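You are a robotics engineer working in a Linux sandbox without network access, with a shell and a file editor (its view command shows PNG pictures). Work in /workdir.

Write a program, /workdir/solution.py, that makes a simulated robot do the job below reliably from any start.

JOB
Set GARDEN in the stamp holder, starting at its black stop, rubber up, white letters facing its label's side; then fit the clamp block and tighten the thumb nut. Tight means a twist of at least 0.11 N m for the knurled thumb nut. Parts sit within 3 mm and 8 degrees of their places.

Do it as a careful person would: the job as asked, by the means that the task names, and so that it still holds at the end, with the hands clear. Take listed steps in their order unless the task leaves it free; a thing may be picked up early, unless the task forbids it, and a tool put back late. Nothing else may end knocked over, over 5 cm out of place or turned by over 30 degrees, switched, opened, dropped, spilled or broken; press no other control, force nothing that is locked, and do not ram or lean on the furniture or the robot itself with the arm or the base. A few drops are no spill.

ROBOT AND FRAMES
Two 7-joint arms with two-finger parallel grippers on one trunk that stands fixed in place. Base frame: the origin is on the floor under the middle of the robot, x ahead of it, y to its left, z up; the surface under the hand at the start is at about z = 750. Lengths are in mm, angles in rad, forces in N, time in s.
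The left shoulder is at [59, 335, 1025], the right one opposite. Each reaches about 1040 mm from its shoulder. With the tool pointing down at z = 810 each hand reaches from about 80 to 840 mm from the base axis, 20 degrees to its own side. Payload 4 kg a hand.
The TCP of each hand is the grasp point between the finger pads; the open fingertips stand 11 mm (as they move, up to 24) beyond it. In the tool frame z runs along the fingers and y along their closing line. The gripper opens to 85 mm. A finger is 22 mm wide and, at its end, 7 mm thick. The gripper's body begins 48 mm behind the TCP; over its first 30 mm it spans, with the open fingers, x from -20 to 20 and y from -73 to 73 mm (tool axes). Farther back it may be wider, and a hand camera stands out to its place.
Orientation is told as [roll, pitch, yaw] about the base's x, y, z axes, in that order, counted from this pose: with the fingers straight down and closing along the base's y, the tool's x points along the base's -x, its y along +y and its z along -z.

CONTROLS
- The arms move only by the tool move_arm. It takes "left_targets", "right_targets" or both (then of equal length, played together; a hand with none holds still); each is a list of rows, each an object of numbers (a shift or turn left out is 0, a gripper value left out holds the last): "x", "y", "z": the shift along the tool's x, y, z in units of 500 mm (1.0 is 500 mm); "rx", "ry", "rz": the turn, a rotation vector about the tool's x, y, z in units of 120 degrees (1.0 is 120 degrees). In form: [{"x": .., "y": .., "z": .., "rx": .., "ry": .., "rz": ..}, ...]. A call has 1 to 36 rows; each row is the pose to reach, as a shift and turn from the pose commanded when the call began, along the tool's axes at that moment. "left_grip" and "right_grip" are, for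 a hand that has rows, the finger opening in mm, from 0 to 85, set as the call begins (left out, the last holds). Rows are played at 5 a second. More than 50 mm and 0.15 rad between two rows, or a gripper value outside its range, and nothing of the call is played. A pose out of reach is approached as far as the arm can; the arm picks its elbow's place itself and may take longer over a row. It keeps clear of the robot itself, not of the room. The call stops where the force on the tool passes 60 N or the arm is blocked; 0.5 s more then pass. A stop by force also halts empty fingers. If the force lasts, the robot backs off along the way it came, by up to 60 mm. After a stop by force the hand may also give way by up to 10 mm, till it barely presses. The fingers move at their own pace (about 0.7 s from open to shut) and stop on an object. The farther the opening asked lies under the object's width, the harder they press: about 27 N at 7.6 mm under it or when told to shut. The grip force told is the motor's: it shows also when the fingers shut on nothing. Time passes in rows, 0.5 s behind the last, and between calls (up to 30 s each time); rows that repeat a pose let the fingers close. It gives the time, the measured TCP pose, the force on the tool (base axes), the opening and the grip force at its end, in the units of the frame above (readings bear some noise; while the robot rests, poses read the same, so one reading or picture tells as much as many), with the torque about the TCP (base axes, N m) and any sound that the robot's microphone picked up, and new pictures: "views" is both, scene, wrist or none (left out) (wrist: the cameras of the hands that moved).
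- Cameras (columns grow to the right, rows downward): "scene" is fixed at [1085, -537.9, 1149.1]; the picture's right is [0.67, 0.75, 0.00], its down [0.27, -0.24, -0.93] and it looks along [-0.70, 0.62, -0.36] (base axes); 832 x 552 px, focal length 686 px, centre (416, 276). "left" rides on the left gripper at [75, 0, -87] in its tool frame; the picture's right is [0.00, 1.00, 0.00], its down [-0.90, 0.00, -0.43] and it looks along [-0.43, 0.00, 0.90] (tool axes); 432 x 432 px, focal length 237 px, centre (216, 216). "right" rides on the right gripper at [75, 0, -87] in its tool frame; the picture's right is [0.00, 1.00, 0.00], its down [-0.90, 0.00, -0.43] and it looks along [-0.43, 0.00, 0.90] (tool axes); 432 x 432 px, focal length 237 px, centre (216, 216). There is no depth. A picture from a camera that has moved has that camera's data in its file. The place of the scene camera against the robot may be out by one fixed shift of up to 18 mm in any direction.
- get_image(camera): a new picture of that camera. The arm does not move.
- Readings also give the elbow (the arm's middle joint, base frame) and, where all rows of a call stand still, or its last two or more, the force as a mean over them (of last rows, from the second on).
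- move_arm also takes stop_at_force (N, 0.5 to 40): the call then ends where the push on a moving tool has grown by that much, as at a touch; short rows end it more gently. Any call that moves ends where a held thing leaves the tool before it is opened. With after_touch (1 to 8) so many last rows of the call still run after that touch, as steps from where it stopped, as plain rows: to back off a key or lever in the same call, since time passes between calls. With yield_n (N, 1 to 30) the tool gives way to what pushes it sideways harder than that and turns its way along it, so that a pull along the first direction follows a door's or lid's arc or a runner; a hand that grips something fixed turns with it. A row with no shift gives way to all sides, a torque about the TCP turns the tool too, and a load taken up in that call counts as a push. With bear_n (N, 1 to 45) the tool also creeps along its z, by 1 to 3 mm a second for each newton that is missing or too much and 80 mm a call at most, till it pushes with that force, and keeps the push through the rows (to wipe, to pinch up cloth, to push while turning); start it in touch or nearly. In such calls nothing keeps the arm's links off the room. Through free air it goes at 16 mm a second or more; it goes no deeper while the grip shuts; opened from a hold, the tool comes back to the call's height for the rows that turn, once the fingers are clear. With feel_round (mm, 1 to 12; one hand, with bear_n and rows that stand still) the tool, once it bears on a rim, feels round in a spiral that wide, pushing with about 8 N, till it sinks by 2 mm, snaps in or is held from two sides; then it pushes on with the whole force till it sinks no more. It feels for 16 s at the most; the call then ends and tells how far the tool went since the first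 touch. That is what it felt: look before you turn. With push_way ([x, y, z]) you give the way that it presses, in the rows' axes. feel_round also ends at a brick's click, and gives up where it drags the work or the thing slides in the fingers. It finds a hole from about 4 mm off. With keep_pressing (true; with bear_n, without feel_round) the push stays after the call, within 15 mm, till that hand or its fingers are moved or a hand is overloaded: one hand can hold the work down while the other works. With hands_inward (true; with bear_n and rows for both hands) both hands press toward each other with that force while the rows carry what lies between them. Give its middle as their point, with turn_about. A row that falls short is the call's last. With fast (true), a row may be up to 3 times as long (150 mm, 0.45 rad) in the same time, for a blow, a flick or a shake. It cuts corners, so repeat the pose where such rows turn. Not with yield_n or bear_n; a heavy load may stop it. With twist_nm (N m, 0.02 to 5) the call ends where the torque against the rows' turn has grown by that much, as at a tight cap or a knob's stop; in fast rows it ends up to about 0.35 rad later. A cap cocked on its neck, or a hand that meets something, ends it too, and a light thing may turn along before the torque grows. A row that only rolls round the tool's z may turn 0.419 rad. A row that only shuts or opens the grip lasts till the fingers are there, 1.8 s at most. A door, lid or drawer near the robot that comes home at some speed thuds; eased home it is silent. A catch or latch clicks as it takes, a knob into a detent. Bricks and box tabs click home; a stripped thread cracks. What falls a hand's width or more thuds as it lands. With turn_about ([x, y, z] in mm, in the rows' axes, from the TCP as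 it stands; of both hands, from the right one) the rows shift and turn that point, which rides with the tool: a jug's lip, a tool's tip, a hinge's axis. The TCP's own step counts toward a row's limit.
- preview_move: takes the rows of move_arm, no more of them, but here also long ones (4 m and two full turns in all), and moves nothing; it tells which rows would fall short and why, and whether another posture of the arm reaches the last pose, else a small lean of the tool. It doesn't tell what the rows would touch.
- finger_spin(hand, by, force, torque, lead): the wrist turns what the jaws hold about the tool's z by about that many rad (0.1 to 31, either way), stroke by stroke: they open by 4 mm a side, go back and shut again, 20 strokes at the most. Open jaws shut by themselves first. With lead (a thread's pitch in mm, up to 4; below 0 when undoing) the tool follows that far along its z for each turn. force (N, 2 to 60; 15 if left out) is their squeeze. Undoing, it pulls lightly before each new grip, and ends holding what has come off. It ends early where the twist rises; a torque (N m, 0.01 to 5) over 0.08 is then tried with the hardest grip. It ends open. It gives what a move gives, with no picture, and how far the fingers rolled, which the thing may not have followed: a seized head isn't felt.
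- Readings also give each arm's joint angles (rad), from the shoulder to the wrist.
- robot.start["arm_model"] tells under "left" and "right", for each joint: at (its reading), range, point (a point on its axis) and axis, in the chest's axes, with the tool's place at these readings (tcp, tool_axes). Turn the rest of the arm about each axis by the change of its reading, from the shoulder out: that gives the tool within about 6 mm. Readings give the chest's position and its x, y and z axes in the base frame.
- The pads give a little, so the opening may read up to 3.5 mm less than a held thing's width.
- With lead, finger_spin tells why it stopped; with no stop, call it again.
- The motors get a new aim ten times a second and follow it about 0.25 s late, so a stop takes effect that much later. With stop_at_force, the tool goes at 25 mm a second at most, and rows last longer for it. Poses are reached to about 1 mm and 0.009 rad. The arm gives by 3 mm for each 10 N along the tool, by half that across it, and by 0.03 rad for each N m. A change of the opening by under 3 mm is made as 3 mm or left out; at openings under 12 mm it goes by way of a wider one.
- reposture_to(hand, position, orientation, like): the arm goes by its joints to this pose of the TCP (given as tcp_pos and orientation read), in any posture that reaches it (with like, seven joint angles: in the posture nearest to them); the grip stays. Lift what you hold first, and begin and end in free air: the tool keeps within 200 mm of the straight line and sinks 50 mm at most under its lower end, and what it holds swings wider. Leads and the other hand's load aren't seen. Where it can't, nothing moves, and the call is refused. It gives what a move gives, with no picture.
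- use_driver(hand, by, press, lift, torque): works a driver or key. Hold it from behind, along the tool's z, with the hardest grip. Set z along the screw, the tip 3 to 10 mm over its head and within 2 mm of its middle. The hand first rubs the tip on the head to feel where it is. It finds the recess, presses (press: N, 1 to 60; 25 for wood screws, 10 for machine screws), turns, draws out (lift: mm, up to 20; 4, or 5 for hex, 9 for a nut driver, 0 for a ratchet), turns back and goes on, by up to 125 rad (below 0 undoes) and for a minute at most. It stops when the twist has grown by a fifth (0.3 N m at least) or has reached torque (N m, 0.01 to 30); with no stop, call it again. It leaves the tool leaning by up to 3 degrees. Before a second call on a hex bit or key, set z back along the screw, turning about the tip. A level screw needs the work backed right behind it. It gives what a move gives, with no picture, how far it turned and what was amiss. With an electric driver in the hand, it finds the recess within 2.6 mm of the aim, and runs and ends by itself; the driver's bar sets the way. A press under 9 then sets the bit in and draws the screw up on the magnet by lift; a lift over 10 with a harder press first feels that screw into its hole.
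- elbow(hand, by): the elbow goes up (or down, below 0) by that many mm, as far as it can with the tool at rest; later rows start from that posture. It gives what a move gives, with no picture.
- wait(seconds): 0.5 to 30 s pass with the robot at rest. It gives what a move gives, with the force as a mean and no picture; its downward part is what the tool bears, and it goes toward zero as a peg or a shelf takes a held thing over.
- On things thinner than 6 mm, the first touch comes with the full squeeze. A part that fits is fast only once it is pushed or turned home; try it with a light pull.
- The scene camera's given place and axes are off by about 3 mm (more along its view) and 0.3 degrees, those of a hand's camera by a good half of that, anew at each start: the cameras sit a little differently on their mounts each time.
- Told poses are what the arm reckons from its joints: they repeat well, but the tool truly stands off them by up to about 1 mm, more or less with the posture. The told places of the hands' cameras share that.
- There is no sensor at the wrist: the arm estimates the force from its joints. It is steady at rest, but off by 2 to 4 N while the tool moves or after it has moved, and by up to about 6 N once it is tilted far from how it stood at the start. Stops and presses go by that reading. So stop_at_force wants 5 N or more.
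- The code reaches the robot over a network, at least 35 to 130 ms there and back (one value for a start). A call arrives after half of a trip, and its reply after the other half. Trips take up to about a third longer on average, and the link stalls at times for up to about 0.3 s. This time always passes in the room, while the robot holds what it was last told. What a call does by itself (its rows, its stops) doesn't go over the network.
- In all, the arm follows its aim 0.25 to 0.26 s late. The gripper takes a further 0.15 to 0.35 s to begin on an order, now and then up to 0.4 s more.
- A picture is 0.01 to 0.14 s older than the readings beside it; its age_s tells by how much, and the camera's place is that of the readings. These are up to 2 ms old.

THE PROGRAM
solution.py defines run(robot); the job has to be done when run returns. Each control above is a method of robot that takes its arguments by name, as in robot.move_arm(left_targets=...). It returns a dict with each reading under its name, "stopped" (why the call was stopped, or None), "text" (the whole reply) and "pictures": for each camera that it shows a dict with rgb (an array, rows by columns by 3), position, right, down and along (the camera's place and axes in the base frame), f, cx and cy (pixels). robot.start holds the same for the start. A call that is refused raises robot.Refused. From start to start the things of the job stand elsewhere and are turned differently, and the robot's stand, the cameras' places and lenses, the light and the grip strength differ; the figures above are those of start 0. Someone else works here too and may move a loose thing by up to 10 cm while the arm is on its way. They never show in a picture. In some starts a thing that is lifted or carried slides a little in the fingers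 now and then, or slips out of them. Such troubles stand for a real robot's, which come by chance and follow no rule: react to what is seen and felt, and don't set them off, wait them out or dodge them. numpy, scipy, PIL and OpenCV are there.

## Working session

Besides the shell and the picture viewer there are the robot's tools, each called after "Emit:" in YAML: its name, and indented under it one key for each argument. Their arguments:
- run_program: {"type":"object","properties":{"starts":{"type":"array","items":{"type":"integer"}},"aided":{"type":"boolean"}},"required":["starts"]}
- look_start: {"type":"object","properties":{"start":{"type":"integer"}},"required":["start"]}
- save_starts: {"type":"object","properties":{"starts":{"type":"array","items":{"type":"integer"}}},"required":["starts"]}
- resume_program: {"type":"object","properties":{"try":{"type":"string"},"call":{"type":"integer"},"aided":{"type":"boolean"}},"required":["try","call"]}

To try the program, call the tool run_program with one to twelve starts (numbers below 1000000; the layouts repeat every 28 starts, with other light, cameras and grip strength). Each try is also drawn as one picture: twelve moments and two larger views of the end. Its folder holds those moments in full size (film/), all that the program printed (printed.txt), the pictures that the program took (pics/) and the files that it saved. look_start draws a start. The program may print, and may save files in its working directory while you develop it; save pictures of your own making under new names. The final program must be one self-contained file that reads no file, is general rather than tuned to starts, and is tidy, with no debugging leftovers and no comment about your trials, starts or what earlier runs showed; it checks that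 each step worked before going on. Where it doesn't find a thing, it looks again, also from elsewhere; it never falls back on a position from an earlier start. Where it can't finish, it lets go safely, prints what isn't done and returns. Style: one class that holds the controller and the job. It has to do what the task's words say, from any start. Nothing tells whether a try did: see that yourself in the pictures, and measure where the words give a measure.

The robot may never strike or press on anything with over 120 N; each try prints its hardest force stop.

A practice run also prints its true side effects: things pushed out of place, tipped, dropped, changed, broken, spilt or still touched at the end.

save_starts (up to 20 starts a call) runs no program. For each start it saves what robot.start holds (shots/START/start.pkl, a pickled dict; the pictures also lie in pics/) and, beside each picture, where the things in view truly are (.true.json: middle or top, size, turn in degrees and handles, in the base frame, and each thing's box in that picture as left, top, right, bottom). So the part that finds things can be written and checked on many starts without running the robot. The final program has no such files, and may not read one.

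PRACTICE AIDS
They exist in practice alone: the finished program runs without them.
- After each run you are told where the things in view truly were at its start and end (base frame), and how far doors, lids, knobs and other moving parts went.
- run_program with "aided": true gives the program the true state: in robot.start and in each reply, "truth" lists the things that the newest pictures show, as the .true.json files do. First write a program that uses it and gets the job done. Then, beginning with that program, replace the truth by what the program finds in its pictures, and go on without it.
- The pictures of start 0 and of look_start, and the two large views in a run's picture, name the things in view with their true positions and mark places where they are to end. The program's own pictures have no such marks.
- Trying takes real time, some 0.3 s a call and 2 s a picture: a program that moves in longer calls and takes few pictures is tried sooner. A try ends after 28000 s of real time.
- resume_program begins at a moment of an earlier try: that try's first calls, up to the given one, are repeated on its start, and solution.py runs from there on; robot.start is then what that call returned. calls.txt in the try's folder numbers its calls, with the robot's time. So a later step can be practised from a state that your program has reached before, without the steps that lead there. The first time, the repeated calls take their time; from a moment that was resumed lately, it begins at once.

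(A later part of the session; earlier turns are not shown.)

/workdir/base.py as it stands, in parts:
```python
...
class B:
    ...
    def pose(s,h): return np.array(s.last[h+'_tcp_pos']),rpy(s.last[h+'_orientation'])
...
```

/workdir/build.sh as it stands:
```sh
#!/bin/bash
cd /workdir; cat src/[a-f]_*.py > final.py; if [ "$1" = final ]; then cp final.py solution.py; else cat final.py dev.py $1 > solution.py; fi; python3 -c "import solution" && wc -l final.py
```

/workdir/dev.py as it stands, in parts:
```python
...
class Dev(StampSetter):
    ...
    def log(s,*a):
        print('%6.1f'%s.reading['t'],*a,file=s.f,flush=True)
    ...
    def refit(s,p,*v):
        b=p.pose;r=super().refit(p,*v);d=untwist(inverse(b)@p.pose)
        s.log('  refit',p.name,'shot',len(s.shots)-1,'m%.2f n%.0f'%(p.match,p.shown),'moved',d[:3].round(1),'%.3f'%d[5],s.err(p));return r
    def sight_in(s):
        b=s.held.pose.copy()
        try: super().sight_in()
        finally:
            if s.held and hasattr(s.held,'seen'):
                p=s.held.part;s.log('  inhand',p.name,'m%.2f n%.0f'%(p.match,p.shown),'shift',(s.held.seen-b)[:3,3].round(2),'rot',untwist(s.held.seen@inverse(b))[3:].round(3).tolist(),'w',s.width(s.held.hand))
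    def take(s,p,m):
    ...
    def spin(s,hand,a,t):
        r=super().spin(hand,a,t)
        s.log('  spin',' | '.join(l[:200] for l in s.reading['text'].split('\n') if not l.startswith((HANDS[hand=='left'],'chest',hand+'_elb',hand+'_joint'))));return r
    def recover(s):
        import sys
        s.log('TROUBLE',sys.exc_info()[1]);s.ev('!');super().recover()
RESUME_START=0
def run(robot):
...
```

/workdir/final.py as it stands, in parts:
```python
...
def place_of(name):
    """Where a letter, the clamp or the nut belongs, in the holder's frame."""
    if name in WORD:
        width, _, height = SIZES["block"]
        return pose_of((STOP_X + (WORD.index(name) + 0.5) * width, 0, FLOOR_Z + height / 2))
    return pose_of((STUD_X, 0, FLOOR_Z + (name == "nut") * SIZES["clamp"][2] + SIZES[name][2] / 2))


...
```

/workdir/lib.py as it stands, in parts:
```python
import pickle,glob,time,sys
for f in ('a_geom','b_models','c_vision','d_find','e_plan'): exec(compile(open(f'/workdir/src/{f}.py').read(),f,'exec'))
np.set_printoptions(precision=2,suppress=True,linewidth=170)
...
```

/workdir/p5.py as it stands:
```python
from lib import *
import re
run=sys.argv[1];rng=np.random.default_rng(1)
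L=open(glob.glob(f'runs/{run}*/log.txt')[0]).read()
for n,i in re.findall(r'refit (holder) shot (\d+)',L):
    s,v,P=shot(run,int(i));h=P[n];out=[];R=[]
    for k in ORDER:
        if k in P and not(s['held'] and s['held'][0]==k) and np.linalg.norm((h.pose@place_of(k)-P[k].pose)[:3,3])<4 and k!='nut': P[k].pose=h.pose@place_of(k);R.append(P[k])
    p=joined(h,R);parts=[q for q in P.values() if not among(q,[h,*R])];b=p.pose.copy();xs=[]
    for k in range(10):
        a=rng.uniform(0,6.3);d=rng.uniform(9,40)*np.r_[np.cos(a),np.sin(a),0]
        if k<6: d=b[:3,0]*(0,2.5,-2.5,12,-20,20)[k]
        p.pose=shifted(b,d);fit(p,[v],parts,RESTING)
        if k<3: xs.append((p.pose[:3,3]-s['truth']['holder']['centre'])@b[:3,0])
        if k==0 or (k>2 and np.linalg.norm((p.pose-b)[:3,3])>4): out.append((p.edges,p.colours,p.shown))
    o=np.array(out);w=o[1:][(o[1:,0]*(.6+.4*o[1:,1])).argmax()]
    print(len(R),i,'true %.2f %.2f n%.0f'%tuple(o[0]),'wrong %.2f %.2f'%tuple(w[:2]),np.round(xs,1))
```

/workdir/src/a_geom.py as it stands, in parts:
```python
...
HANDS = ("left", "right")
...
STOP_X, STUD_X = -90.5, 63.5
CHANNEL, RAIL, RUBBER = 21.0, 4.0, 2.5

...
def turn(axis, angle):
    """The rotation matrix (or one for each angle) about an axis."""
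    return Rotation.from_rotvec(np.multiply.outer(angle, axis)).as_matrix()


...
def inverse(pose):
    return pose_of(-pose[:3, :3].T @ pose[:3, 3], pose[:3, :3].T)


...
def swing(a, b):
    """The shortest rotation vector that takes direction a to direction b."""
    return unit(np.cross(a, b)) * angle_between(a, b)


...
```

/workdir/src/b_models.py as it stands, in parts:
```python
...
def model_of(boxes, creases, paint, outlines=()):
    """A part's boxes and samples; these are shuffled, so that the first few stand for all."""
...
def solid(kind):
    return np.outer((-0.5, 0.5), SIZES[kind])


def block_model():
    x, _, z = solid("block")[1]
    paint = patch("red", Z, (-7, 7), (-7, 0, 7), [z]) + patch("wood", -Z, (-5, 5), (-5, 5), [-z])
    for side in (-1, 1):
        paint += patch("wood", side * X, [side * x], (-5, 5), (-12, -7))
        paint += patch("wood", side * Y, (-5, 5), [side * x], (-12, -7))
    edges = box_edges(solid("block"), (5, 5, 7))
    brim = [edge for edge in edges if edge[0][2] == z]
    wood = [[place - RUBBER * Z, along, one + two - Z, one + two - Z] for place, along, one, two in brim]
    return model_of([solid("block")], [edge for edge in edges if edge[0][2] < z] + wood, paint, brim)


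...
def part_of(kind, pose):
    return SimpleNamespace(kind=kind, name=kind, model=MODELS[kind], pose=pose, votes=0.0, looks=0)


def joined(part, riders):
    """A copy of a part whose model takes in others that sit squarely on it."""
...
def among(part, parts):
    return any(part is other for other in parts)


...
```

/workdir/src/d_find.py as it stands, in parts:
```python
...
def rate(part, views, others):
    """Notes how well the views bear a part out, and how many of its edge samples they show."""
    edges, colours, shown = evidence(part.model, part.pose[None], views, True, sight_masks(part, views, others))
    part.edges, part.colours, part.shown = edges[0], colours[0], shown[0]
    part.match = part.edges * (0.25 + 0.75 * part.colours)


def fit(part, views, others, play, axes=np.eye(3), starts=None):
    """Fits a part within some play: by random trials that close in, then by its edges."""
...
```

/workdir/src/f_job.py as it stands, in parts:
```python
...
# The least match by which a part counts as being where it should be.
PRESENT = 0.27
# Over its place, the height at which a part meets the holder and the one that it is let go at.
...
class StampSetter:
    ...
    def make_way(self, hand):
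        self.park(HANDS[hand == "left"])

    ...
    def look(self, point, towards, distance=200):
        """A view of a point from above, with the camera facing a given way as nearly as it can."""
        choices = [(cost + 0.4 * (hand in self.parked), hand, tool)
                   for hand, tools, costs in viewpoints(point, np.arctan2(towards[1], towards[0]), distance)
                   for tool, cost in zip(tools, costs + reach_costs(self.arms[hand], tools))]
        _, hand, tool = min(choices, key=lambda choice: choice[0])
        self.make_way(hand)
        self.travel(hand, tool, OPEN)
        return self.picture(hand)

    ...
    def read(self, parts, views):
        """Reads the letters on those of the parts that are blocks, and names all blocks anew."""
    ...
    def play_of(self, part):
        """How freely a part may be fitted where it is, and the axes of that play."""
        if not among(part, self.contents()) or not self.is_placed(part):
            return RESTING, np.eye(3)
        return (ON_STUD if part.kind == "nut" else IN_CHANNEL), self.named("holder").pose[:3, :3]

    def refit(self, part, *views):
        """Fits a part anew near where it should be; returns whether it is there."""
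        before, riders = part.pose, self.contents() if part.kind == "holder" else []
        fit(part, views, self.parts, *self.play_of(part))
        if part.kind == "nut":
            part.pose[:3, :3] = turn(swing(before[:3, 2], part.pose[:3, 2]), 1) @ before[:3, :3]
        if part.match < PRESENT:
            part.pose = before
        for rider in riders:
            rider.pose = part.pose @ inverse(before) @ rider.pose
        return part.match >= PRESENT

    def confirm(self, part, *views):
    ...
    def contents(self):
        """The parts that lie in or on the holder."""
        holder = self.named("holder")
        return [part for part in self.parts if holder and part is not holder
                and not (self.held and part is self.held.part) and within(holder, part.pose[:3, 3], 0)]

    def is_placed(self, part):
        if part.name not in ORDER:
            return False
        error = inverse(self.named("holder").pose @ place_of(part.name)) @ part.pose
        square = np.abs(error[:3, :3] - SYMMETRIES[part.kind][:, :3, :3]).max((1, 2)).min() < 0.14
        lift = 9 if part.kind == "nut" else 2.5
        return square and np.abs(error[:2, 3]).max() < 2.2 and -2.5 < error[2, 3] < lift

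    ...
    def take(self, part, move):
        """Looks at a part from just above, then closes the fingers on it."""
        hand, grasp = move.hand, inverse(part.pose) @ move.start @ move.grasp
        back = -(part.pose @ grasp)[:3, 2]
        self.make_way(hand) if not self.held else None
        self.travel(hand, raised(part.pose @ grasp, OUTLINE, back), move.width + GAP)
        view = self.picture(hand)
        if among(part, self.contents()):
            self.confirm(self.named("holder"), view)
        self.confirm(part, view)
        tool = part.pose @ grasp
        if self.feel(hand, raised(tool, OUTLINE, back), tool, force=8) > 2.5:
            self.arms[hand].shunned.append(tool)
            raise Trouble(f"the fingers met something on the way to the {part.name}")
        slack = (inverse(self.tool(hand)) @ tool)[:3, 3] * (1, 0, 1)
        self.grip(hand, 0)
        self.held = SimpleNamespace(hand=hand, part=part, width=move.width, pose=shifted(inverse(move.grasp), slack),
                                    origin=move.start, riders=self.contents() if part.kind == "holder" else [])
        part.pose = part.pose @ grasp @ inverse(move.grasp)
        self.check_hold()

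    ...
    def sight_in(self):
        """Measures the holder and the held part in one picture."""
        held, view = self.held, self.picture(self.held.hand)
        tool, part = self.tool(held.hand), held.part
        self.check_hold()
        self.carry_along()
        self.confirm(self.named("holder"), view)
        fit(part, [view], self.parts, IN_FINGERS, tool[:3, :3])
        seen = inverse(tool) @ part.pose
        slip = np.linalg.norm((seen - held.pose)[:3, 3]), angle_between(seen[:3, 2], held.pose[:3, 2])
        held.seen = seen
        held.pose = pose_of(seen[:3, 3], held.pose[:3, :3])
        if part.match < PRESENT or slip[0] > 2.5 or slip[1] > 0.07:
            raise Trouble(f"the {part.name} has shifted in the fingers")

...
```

View /workdir/v/a.png

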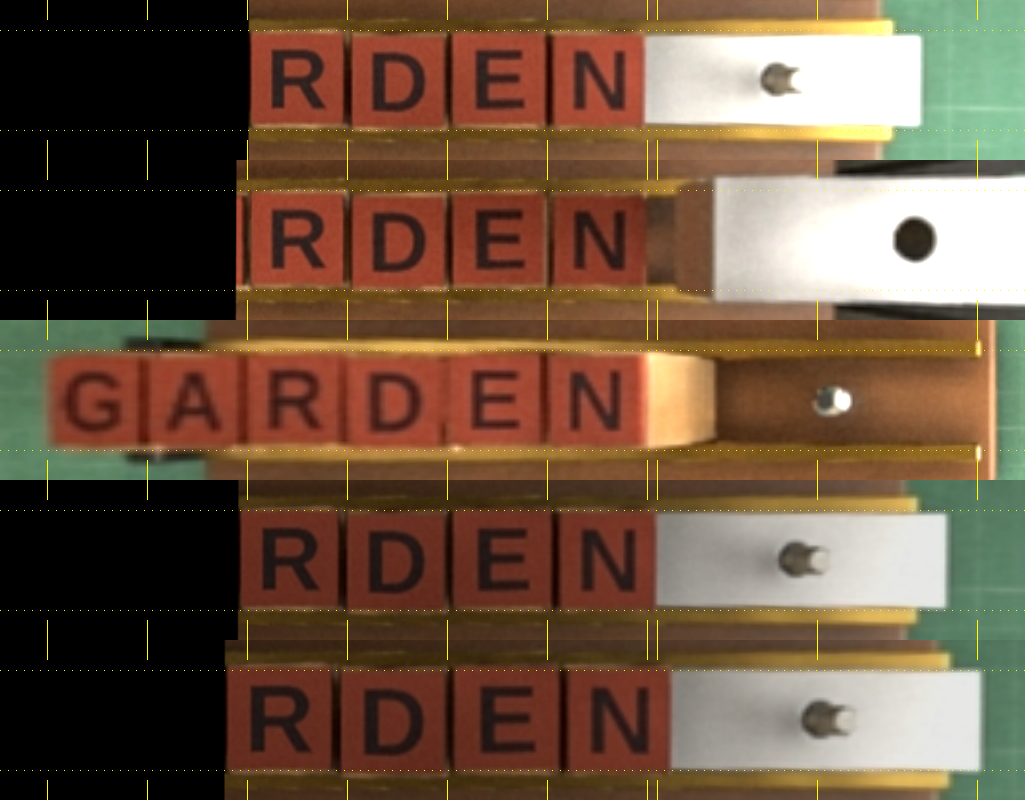

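```bash
cd /workdir; export OMP_NUM_THREADS=1
cat > ed.py <<'E'
def sub(f,a,b,n=1):
    f='/workdir/src/'+{'a':'a_geom','b':'b_models','c':'c_vision','d':'d_find','e':'e_plan','f':'f_job'}[f]+'.py' if len(f)==1 else f
    s=open(f).read(); assert a in s,(f,a); open(f,'w').write(s.replace(a,b) if n==0 else s.replace(a,b,n))
E
python3 - <<'E'
from ed import *
sub('b','''    brim = [edge for edge in edges if edge[0][2] == z]
    wood = [[place - RUBBER * Z, along, one + two - Z, one + two - Z] for place, along, one, two in brim]
    return model_of([solid("block")], [edge for edge in edges if edge[0][2] < z] + wood, paint, brim)''','''    inset = (RUBBER[0] / 2 / x, RUBBER[0] / 2 / x, 1)
    brim = [[place * inset, *rest] for place, *rest in edges if place[2] == z]
    foot = [[place - RUBBER[1] * Z, along, one + two - Z, one + two - Z] for place, along, one, two in brim]
    core = solid("block") * inset
    return model_of([core], [edge for edge in edges if edge[0][2] < z] + foot, paint, brim)''')
sub('a','CHANNEL, RAIL, RUBBER = 21.0, 4.0, 2.5','CHANNEL, RAIL, RUBBER = 21.0, 4.0, (18.5, 2.5)')
sub('a','63.5','63.6')
E
sed -i 's/63\.5/63.6/' p4.py; python3 p4.py | grep -E "block|stud"
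```

```text
block vert 4324 out/up [-0.13  0.  ] mad 0.64
block z-16.5 near 1960 out/up [-0.17  0.3 ] mad 0.58
block z14.0 near 1802 out/up [0.01 0.52] mad 0.59
block z16.5 far 2571 out/up [ 0.21 -0.34] mad 0.60
stud side 69 out/up [0.07 0.  ] mad 0.63
stud top 68 out/up [0.19 0.  ] mad 0.83
```

```bash
cd /workdir; export OMP_NUM_THREADS=1
sed -i 's/(18.5, 2.5)/(18.6, 2.0)/' src/a_geom.py; python3 p5.py 015 | paste - -
```

```text
0 11 true 0.68 0.96 n72 wrong 0.70 0.96 [ 1.   3.5 -1.5]	0 12 true 0.64 0.95 n60 wrong 0.66 0.96 [ 1.   3.5 -1.5]
1 13 true 0.62 0.97 n119 wrong 0.47 0.80 [1.5 1.5 1.3]	1 15 true 0.53 0.64 n122 wrong 0.46 0.54 [1.1 1.2 1.1]
1 16 true 0.57 0.74 n94 wrong 0.45 0.60 [1.2 2.1 1.1]	2 17 true 0.68 0.62 n160 wrong 0.49 0.49 [1.6 1.7 1.5]
2 19 true 0.67 0.96 n96 wrong 0.52 0.87 [1.5 2.3 1.5]	2 20 true 0.60 0.97 n106 wrong 0.66 0.96 [0.8 1.5 0.8]
3 21 true 0.70 0.98 n193 wrong 0.59 0.83 [1.3 1.3 1.2]	3 23 true 0.69 0.97 n118 wrong 0.55 0.80 [1.8 1.9 1.8]
3 24 true 0.69 0.97 n104 wrong 0.49 0.96 [1.7 1.7 1.6]	4 25 true 0.70 0.98 n223 wrong 0.57 0.85 [1.9 2.  1.8]
4 27 true 0.64 0.94 n142 wrong 0.50 0.88 [1.7 1.8 1.6]	4 28 true 0.70 0.95 n96 wrong 0.49 0.88 [1.6 1.7 1.6]
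5 29 true 0.67 0.97 n228 wrong 0.58 0.81 [1.6 1.7 1.6]	5 32 true 0.65 0.97 n136 wrong 0.54 0.83 [ 1.8  1.8 -0. ]
5 33 true 0.70 0.95 n88 wrong 0.55 0.80 [1.8 1.9 1.8]	6 34 true 0.71 0.97 n219 wrong 0.59 0.84 [1.3 1.4 1.2]
6 36 true 0.58 0.95 n135 wrong 0.65 0.92 [0.8 0.8 0.7]	6 37 true 0.66 0.95 n124 wrong 0.68 0.91 [1.8 1.8 1.7]
7 38 true 0.63 0.93 n187 wrong 0.42 0.77 [1.3 1.3 1.2]	7 40 true 0.63 0.96 n181 wrong 0.54 0.84 [1.5 2.  1.3]
7 41 true 0.47 0.94 n162 wrong 0.44 0.74 [0.5 2.5 0.4]	7 42 true 0.65 0.76 n83 wrong 0.34 0.51 [1.  1.1 0.9]
7 43 true 0.67 0.63 n193 wrong 0.55 0.54 [1.  1.1 0.9]	7 56 true 0.66 0.61 n203 wrong 0.57 0.50 [0.3 0.4 0.2]
7 69 true 0.68 0.61 n196 wrong 0.57 0.51 [0.7 0.8 0.6]	7 80 true 0.68 0.61 n199 wrong 0.56 0.53 [0.9 1.  0.9]
```

```bash
cd /workdir; export OMP_NUM_THREADS=1
python3 - <<'E'
from ed import *
sub('f','PRESENT = 0.27','PRESENT = 0.34')
sub('f','''        before, riders = part.pose, self.contents() if part.kind == "holder" else []
        fit(part, views, self.parts, *self.play_of(part))
        if part.kind == "nut":
            part.pose[:3, :3] = turn(swing(before[:3, 2], part.pose[:3, 2]), 1) @ before[:3, :3]
        if part.match < PRESENT:
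            part.pose = before
        for rider in riders:
            rider.pose = part.pose @ inverse(before) @ rider.pose
        return part.match >= PRESENT
''','''        riders = self.contents() if part.kind == "holder" else []
        seated = [rider for rider in riders if rider.kind != "nut" and self.is_placed(rider)]
        whole = joined(part, [part_of(rider.kind, part.pose @ place_of(rider.name)) for rider in seated])
        fit(whole, views, [other for other in self.parts if not among(other, [part, *seated])], *self.play_of(part))
        if part.kind == "nut":
            whole.pose[:3, :3] = turn(swing(part.pose[:3, 2], whole.pose[:3, 2]), 1) @ part.pose[:3, :3]
        part.presence, part.shown = whole.presence, whole.shown
        if part.presence >= PRESENT:
            motion = whole.pose @ inverse(part.pose)
            for moved in (part, *riders):
                moved.pose = motion @ moved.pose
        return part.presence >= PRESENT
''')
sub('d','''    part.edges, part.colours, part.shown = edges[0], colours[0], shown[0]
    part.match = part.edges * (0.25 + 0.75 * part.colours)
''','''    part.match, part.presence = edges[0] * (0.25 + 0.75 * colours[0]), edges[0] * (0.6 + 0.4 * colours[0])
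    part.shown = shown[0]
''')
sub('d','''    """Notes how well the views bear a part out, and how many of its edge samples they show."""''','''    """Notes how well the views bear a part out, and how many of its edge samples they show.

    Its presence leans less on colours than its match does, since glare may wash them out.
    """''')
sub('f','        self.make_way(hand) if not self.held else None\n','        self.make_way(hand)\n')
sub('f','if part.match < PRESENT or slip','if part.presence < PRESENT or slip')
sub('dev.py',"'m%.2f n%.0f'%(p.match,p.shown),'moved'","'m%.2f n%.0f'%(p.presence,p.shown),'moved'")
sub('dev.py',"'m%.2f n%.0f'%(p.match,p.shown),'shift'","'m%.2f n%.0f'%(p.presence,p.shown),'shift'")
sub('dev.py',"RESUME_START=0","RESUME_START=6")
sub('dev.py',"""s.log('  spin',' | '.join(l[:200] for l in s.reading['text'].split('\\n') if not l.startswith((HANDS[hand=='left'],'chest',hand+'_elb',hand+'_joint'))));return r""",
"""R=s.reading;s.log('  spin',R[hand+'_tcp_pos'],R[hand+'_wrist_force'],R[hand+'_ft_torque'],' | '.join(l[:300] for l in R['text'].split('\\n') if not l.startswith(('left','right','chest','t:'))));return r""")
E
./build.sh
```

```text
1563 final.py
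```

Emit:
resume_program:
  try: "015_start6"
  call: 151
  aided: true

```text
start 6: the program ran to its end; ended at 800 s after 157 calls; force stops 0; side effects: none; picture: runs/016_start6/film.png
truly, at the start (base frame, mm): stamp holder middle [650.0, -87.0, 779.0], turned -90.0 degrees; letter g block middle [703.0, -97.0, 775.0], turned -57.0 degrees; letter a block middle [710.0, -155.0, 775.0], turned 160.0 degrees; letter r block middle [493.0, -295.0, 775.0], turned -106.0 degrees; letter d block middle [510.0, -191.0, 775.0], turned -13.0 degrees; letter e block middle [664.0, -225.0, 775.0], turned -114.0 degrees; letter n block middle [604.0, -37.0, 775.0], turned 100.0 degrees; clamp block middle [503.0, -131.0, 767.0], turned 44.0 degrees; knurled thumb nut middle [515.0, -391.0, 761.0], turned -2.0 degrees; letter s block middle [590.0, 145.0, 775.0], turned -86.0 degrees; letter o block middle [590.0, -260.0, 775.0], turned -86.0 degrees; green craft board middle [600.0, -90.0, 754.0], turned -90.0 degrees; letter t block middle [655.0, -330.0, 775.0], turned -83.0 degrees; pen cap middle [749.0, 240.0, 756.0], turned -88.0 degrees
truly, at the end (base frame, mm): stamp holder middle [612.0, -166.0, 779.0], turned 121.0 degrees; letter g block middle [653.0, -234.0, 789.0], turned 121.0 degrees; letter a block middle [643.0, -217.0, 789.0], turned 121.0 degrees; letter r block middle [633.0, -200.0, 789.0], turned 121.0 degrees; letter d block middle [622.0, -183.0, 789.0], turned 121.0 degrees; letter e block middle [612.0, -166.0, 789.0], turned 121.0 degrees; letter n block middle [601.0, -149.0, 789.0], turned 121.0 degrees; clamp block middle [579.0, -111.0, 781.0], turned -58.0 degrees; knurled thumb nut middle [578.0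, -111.0, 796.0], turned 17.0 degrees; letter t block middle [655.0, -330.0, 775.0], turned -83.0 degrees; letter o block middle [590.0, -260.0, 775.0], turned -86.0 degrees
truly, parts that move: squared page turns from 0 (shut) to 180 (open) degrees: 180 at the start, 180 to 180 on the way, 180 at the end; journal front cover turns from 0 (shut) to 180 (open) degrees: 180 at the start, 180 to 180 on the way, 180 at the end; checked page turns from 0 (shut) to 180 (open) degrees: -0 at the start, -0 to -0 on the way, -0 at the end; wallet flap turns from 179 (shut) to 0 (open) degrees: -0 at the start, -0 to -0 on the way, -0 at the end; bead page marker turns from -100 (shut) to 100 (open) degrees: 0.4 at the start, 0.4 to 0.4 on the way, 0.4 at the end; bead page marker turns from -100 (shut) to 100 (open) degrees: 0.4 at the start, 0.4 to 0.4 on the way, 0.4 at the end; bead page marker turns from -100 (shut) to 100 (open) degrees: 0.4 at the start, 0.4 to 0.4 on the way, 0.4 at the end
Looking again: something is in the way of the nut.
Looking again: something is in the way of the nut.
nur ! hor nur ! hor hor
```

```bash
cd /workdir; cut -c1-330 runs/016*/log.txt | grep -v "^ *[0-9.]*      [A-Z] " | head -70
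```

```text
 384.9 locate 11s shots..9 [[1.427, -1.271, 2.236, -0.003, -0.002, 0.002], [-0.069, 0.228, -3.398, -0.002, 0.001, -0.003]]
 384.9      holder [649.3 -83.2 778.8] up [ 0. -0.  1.] m0.33 n622 c0.31  TRUTH d=[-0.7 -0.2 -0.2] yaw -89.9/-90.0 tilt 0
 384.9      clamp [742.9 250.1 764.2] up [0.02 1.   0.02] m0.31 n62 c0.21  TRUTH d=[ 93.9 396.1 -16.8] yaw 94.4/90.0 tilt 0
 384.9      nut [ 651.  -148.   799.4] up [ 0.04  0.97 -0.23] m0.38 n172 c0.27  TRUTH d=[ 1.  -1.  -1.6] yaw 58.2/134.0 tilt 0
 384.9 TAKE nut right lean 3 15 w 21.5 to [ 644. -231.  770.] last True cost 2.1
 398.9   refit holder shot 10 m0.54 n123 moved [-0.6 -0.1 -0. ] -0.005 TRUTH d=[-0.8  0.4 -0.2] yaw -90.3/-90.0 tilt 0
 398.9   refit nut shot 10 m0.35 n48 moved [-1.3 -1.  -4.4] -0.000 TRUTH d=[-4.   0.9 -1.6] yaw 59.3/134.0 tilt 0
 400.8    play r 6 ok err [0.8 0.3 0.3] [0.001, 0.004, 0.003] F [-0.7, 0.6, 0.7] w 34.8  
 402.2    play r 1 ok err [ 0.1 -0.8 -0.8] [0.0, 0.0, 0.0] F [0.0, 2.3, 2.1] w 20.8  
 407.3    play r 13 SHORT err [  7.6   0.8 -28.1] [-0.002, 0.002, -0.003] F [-2.0, -0.8, -3.1] w 20.4 stopped in row 9 (right hand): the force on the tool changed by as much as was asked; the commanded pose now l 
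 407.3 TROUBLE something is in the way of the nut
 412.4    play r 13 SHORT err [  8.1   0.3 -28.2] [0.007, 0.001, 0.002] F [0.9, -2.3, -0.5] w 20.4 stopped in row 9 (right hand): the force on the tool changed by as much as was asked; the commanded pose now l 
 417.5    play r 13 SHORT err [  9.8  -0.  -28. ] [0.001, -0.005, -0.005] F [-2.6, -2.3, -1.3] w 20.4 stopped in row 10 (right hand): the force on the tool changed by as much as was asked; the commanded pose now  
 422.5    play r 13 SHORT err [  8.4   0.5 -28.2] [0.004, -0.008, 0.005] F [-2.0, -0.3, -0.2] w 20.4 stopped in row 9 (right hand): the force on the tool changed by as much as was asked; the commanded pose now l 
 483.5 locate 14s shots..22 [[1.427, -1.271, 2.236, -0.003, -0.002, 0.002], [-0.069, 0.228, -3.398, -0.002, 0.001, -0.003]]
 483.5      holder [ 703.  -193.9  778.9] up [-0.  0.  1.] m0.32 n383 c0.30  TRUTH d=[-0.  -1.9 -0.1] yaw -104.0/-105.0 tilt 0
 483.5      clamp [751.2 254.3 756.8] up [-0.04  0.99  0.12] m0.33 n111 c0.25  TRUTH d=[ 65.2 507.3 -24.2] yaw 90.5/75.0 tilt 0
 483.5      nut [ 685.3 -255.4  800.1] up [ 0.03 -0.11  0.99] m0.59 n114 c0.39  TRUTH d=[-0.7 -1.4 -0.9] yaw -3.4/98.0 tilt 0
 483.5 TAKE holder right lean 0 0 w 44.0 to [ 691. -199.  779.] last True cost 1.0
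 508.1   refit holder shot 23 m0.62 n184 moved [-0.4 -1.2  0. ] -0.014 TRUTH d=[-1.  -1.2 -0. ] yaw -104.8/-105.0 tilt 0
 511.4    play r 13 ok err [ 0.4 -0.1  0.2] [0.009, -0.0, -0.0] F [-0.9, -0.8, 0.9] w 57.2  
 513.3    play r 1 ok err [ 0.1  0.3 -0.5] [-0.002, 0.0, -0.0] F [-1.0, -1.0, 1.6] w 43.9  
 516.7    play r 3 ok err [-0.5  0.  -0.3] [0.0, -0.0, -0.0] F [-1.4, -0.6, -0.8] w 43.9  
 520.7   refit holder shot 24 m0.58 n177 moved [ 0.4 -0.1  0. ] -0.000 TRUTH d=[-0.6 -2.   0. ] yaw -81.5/-81.0 tilt 0
 520.7 TAKE nut right lean 7 0 w 21.5 to [ 584. -171.  765.] last True cost 1.2
 523.6   refit holder shot 25 m0.57 n171 moved [-1.2 -0.4  0. ] -0.002 TRUTH d=[-1.2 -0.8  0. ] yaw -81.6/-81.0 tilt 0
 523.6   refit nut shot 25 m0.70 n47 moved [ 2.4 -1.9 -0.3] 0.000 TRUTH d=[-0.2 -1.5 -0.4] yaw 19.0/121.0 tilt 0
 525.5    play r 6 ok err [ 0.2 -0.1  0.2] [0.001, 0.003, 0.0] F [0.5, -0.7, 1.1] w 34.5  
 526.7    play r 1 ok err [ 0.1  0.3 -0.3] [-0.0, -0.0, -0.002] F [1.2, 0.6, 1.7] w 22.0  
 533.0    play r 13 SHORT err [ -0.6  -0.7 -35.2] [0.003, 0.002, 0.004] F [-1.4, -2.0, -2.2] w 22.0 stopped in row 8 (right hand): the force on the tool changed by as much as was asked; the commanded pose now l 
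 533.0 TROUBLE something is in the way of the nut
 537.8    play r 13 SHORT err [ -0.7   0.1 -35. ] [0.0, 0.002, -0.002] F [-1.6, 0.7, -1.8] w 21.6 stopped in row 8 (right hand): the force on the tool changed by as much as was asked; the commanded pose now l 
 542.3    play r 13 SHORT err [ -0.4   1.1 -36.4] [-0.004, -0.0, 0.003] F [0.0, -0.2, -4.8] w 20.4 stopped in row 7 (right hand): the force on the tool changed by as much as was asked; the commanded pose now l 
 547.1    play r 13 SHORT err [ -0.6  -0.1 -36. ] [0.005, 0.007, -0.002] F [-1.8, -0.1, -1.7] w 20.4 stopped in row 8 (right hand): the force on the tool changed by as much as was asked; the commanded pose now l 
 589.6 locate 15s shots..37 [[1.427, -1.271, 2.236, -0.003, -0.002, 0.002], [-0.069, 0.228, -3.398, -0.002, 0.001, -0.003]]
 589.6      holder [ 648.5 -172.1  779. ] up [-0. -0.  1.] m0.26 n453 c0.25  TRUTH d=[-0.5 -2.1  0. ] yaw -178.1/-179.0 tilt 0
 589.6      clamp [752.8 254.  756.8] up [-0.04  0.99  0.12] m0.31 n100 c0.23  TRUTH d=[167.8 425.  -24.2] yaw 86.0/1.0 tilt 0
 589.6      nut [ 584.1 -173.   800.7] up [ 0.11 -0.01  0.99] m0.59 n183 c0.42  TRUTH d=[-0.9 -2.  -0.3] yaw -149.1/-82.0 tilt 0
 589.6 TAKE holder right lean 0 0 w 44.0 to [ 611. -167.  779.] last True cost 1.9
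 614.1   refit holder shot 38 m0.71 n162 moved [ 0.  -0.8  0. ] -0.010 TRUTH d=[-0.5 -1.3  0. ] yaw -178.7/-179.0 tilt 0
 617.4    play r 13 ok err [-0.7 -0.6  0.1] [0.002, 0.001, -0.001] F [1.0, -0.2, 1.1] w 57.2  
 619.1    play r 1 ok err [ 0.7  0.2 -0.4] [0.002, -0.0, -0.0] F [-0.4, -0.7, 0.9] w 43.9  
 623.3    play r 3 ok err [-0.1 -0.5 -0.2] [0.003, 0.004, 0.006] F [-0.7, 2.1, 0.6] w 43.9  
 627.1   refit holder shot 39 m0.70 n150 moved [-0.   0.4  0. ] -0.004 TRUTH d=[-0.6 -1.   0. ] yaw 121.3/121.0 tilt 0
 627.1 TAKE holder right lean 25 25 w 44.0 to [ 611. -167.  779.] last  cost 0.0
 629.5   refit holder shot 40 m0.60 n127 moved [ 0.2  0.2 -0. ] 0.000 TRUTH d=[-0.8 -0.9 -0. ] yaw 121.4/121.0 tilt 0
 633.0    play r 14 ok err [-0.4 -0.2  0.2] [-0.0, -0.001, -0.001] F [0.5, 0.1, -2.2] w 57.6  
 634.7    play r 1 ok err [ 0.1 -0.3 -0.4] [0.002, -0.0, -0.0] F [0.0, 0.5, -1.8] w 43.9  
 640.9   refit holder shot 41 m0.56 n95 moved [ 1.8 -0.3 -0. ] 0.002 TRUTH d=[-1.5  0.8 -0. ] yaw 121.5/121.0 tilt 0
 640.9   refit nut shot 41 m0.46 n46 moved [-0.1  0.2 -0. ] -0.000 TRUTH d=[-1.1  1.2 -0.2] yaw 150.4/-142.0 tilt 0
 642.8    play l 6 ok err [ 0.  -0.1 -0.6] [0.0, 0.002, -0.002] F [-1.0, 0.3, 1.3] w 35.2  
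 688.4   spin [578.8, -111.3, 817.6] [-0.2, 0.7, 0.5] [-0.15, 0.02, 0.03] fingers rolled: 10.001 | strokes: 5
 689.2    play l 1 ok err [ 0.7 -0.  -0.9] [0.002, 0.002, -0.0] F [0.0, 0.7, 0.8] w 32.4  
 734.5   spin [578.6, -111.6, 816.6] [0.4, 1.4, -1.1] [-0.11, 0.12, 0.02] fingers rolled: 10.001 | strokes: 5
 735.3    play l 1 ok err [0.1 0.7 0.4] [0.002, -0.007, 0.0] F [1.4, 1.1, -0.5] w 32.4  
 786.4   spin [578.6, -111.6, 817.2] [-0.5, 2.1, -0.7] [-0.4, -0.04, 0.09] fingers rolled: 8.203 | strokes: 6 | stopped: the twist at the wrist rose to the torque asked for
 788.4   refit holder shot 42 m0.57 n96 moved [0.5 0.1 0. ] 0.000 TRUTH d=[-1.9  1.2 -0. ] yaw 121.5/121.0 tilt 0
 788.4   refit nut shot 42 m0.49 n46 moved [-0.7  0.4 -6.7] 0.000 TRUTH d=[-1.7  1.3 -1.9] yaw 150.4/17.0 tilt 0
```

View /workdir/runs/016_start6/film.png

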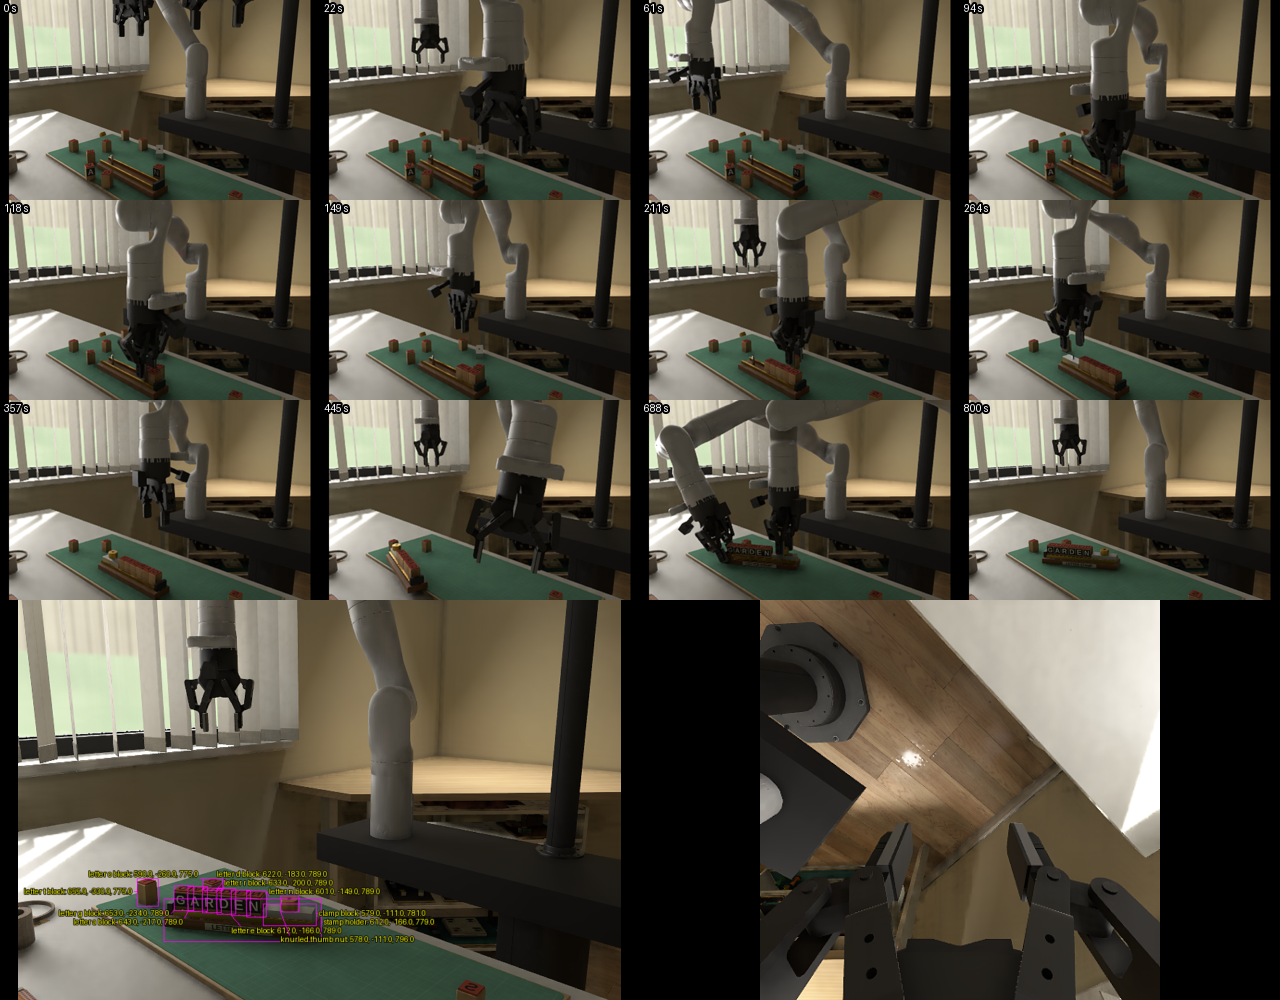

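```bash
cd /workdir; awk '$2>680' runs/016*/calls.txt | head -8
cat > solution.py <<'E'
import numpy as np
def run(robot):
    def show(tag,r):
        p=robot.move_arm(left_targets=[{}],views='wrist')
        t={x['name'].split()[0]:x for x in p['truth']}
        n,h=t['knurled'],t['stamp']
        print(tag,'nut',n['yaw'],n['centre'][2],'holder',h['yaw'],r['left_ft_torque'],' | '.join(l[:110] for l in r['text'].split('\n') if not l.startswith(('left','right','chest','t:'))))
    for tq in (0.05,0.08,0.11,0.15,0.2,0.25,0.3,0.4,0.5,0.7,1.0,2.0):
        show(tq,robot.finger_spin(hand='left',by=10 if tq<.1 else 2.5,force=15,torque=tq,lead=1.0))
E
```

```text
297 688.4 s finger_spin
298 689.2 s move_arm
299 734.5 s finger_spin
300 735.3 s move_arm
301 786.4 s finger_spin
302 787.6 s move_arm
303 788.4 s move_arm
304 791.2 s move_arm
```

Emit:
resume_program:
  try: "016_start6"
  call: 300
  aided: true

```text
start 6: the program ran to its end; ended at 973 s after 24 calls; force stops 0; side effects: letter holder is still touched; picture: runs/017_start6/film.png
truly, at the start (base frame, mm): stamp holder middle [650.0, -87.0, 779.0], turned -90.0 degrees; letter g block middle [703.0, -97.0, 775.0], turned -57.0 degrees; letter a block middle [710.0, -155.0, 775.0], turned 160.0 degrees; letter r block middle [493.0, -295.0, 775.0], turned -106.0 degrees; letter d block middle [510.0, -191.0, 775.0], turned -13.0 degrees; letter e block middle [664.0, -225.0, 775.0], turned -114.0 degrees; letter n block middle [604.0, -37.0, 775.0], turned 100.0 degrees; clamp block middle [503.0, -131.0, 767.0], turned 44.0 degrees; knurled thumb nut middle [515.0, -391.0, 761.0], turned -2.0 degrees; letter s block middle [590.0, 145.0, 775.0], turned -86.0 degrees;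 letter o block middle [590.0, -260.0, 775.0], turned -86.0 degrees; green craft board middle [600.0, -90.0, 754.0], turned -90.0 degrees; letter t block middle [655.0, -330.0, 775.0], turned -83.0 degrees; pen cap middle [749.0, 240.0, 756.0], turned -88.0 degrees
truly, at the end (base frame, mm): stamp holder middle [612.0, -166.0, 779.0], turned 121.0 degrees; letter g block middle [653.0, -234.0, 789.0], turned 121.0 degrees; letter a block middle [643.0, -217.0, 789.0], turned 121.0 degrees; letter r block middle [633.0, -200.0, 789.0], turned 121.0 degrees; letter d block middle [622.0, -183.0, 789.0], turned 121.0 degrees; letter e block middle [612.0, -166.0, 789.0], turned 121.0 degrees; letter n block middle [602.0, -149.0, 789.0], turned 121.0 degrees; clamp block middle [579.0, -111.0, 781.0], turned -58.0 degrees; knurled thumb nut middle [579.0, -111.0, 796.0], turned 13.0 degrees; green craft board middle [600.0, -90.0, 754.0], turned -90.0 degrees; letter o block middle [590.0, -260.0, 775.0], turned -86.0 degrees; letter t block middle [655.0, -330.0, 775.0], turned -83.0 degrees; wide script tape roll middle [825.0, -351.0, 770.0], turned -121.0 degrees; double-sided tape roll middle [788.0, -438.0, 754.0], turned 177.0 degrees; letter s block middle [590.0, 145.0, 775.0], turned -86.0 degrees; botanical book page middle [858.0, -428.0, 750.0], its own corners [[770.0, -390.0, 750.0], [805.0, -508.0, 750.0], [947.0, -466.0, 750.0], [912.0, -348.0, 750.0]], 100% lying open
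truly, parts that move: checked page turns from 0 (shut) to 180 (open) degrees: -0 at the start, -0 to -0 on the way, -0 at the end; tea-stained page turns from 0 (shut) to 180 (open) degrees: -0 at the start, -0 to -0 on the way, -0 at the end; journal front cover turns from 0 (shut) to 180 (open) degrees: 180 at the start, 180 to 180 on the way, 180 at the end; squared page turns from 0 (shut) to 180 (open) degrees: 180 at the start, 180 to 180 on the way, 180 at the end; blue page turns from 0 (shut) to 180 (open) degrees: -0 at the start, -0 to -0 on the way, -0 at the end; bead page marker turns from -100 (shut) to 100 (open) degrees: 0.4 at the start, 0.4 to 0.4 on the way, 0.4 at the end
0.05 nut 31.0 796.0 holder 121.0 [-0.12, -0.37, 0.05] fingers rolled: 8.029 | strokes: 6 | stopped: the twist at the wrist rose to the torque asked for
0.08 nut 28.0 796.0 holder 121.0 [-0.31, -0.09, 0.08] fingers rolled: 0.017 | strokes: 2 | stopped: the twist at the wrist rose to the torque asked for
0.11 nut 28.0 796.0 holder 121.0 [-0.29, -0.02, 0.12] fingers rolled: 0.035 | strokes: 2 | stopped: the twist at the wrist rose to the torque asked for
0.15 nut 17.0 796.0 holder 121.0 [-0.27, -0.21, 0.0] fingers rolled: 0.035 | strokes: 2 | stopped: the twist at the wrist rose to the torque asked for
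0.2 nut 16.0 796.0 holder 121.0 [-0.18, -0.04, 0.05] fingers rolled: 0.035 | strokes: 2 | stopped: the twist at the wrist rose to the torque asked for
0.25 nut 16.0 796.0 holder 121.0 [-0.12, -0.24, 0.13] fingers rolled: 0.035 | strokes: 2 | stopped: the twist at the wrist rose to the torque asked for
0.3 nut 15.0 796.0 holder 121.0 [-0.22, -0.11, 0.07] fingers rolled: 2.496 | strokes: 2
0.4 nut 14.0 796.0 holder 121.0 [-0.35, 0.01, 0.07] fingers rolled: 1.798 | strokes: 4 | stopped: the twist at the wrist rose to the torque asked for
0.5 nut 14.0 796.0 holder 121.0 [-0.16, 0.0, 0.02] fingers rolled: 2.496 | strokes: 2
0.7 nut 13.0 796.0 holder 121.0 [-0.23, 0.31, 0.05] fingers rolled: 2.496 | strokes: 2
1.0 nut 13.0 796.0 holder 121.0 [-0.22, 0.0, 0.13] fingers rolled: 2.496 | strokes: 3
2.0 nut 13.0 796.0 holder 121.0 [-0.29, -0.09, 0.05] fingers rolled: 2.496 | strokes: 2
```

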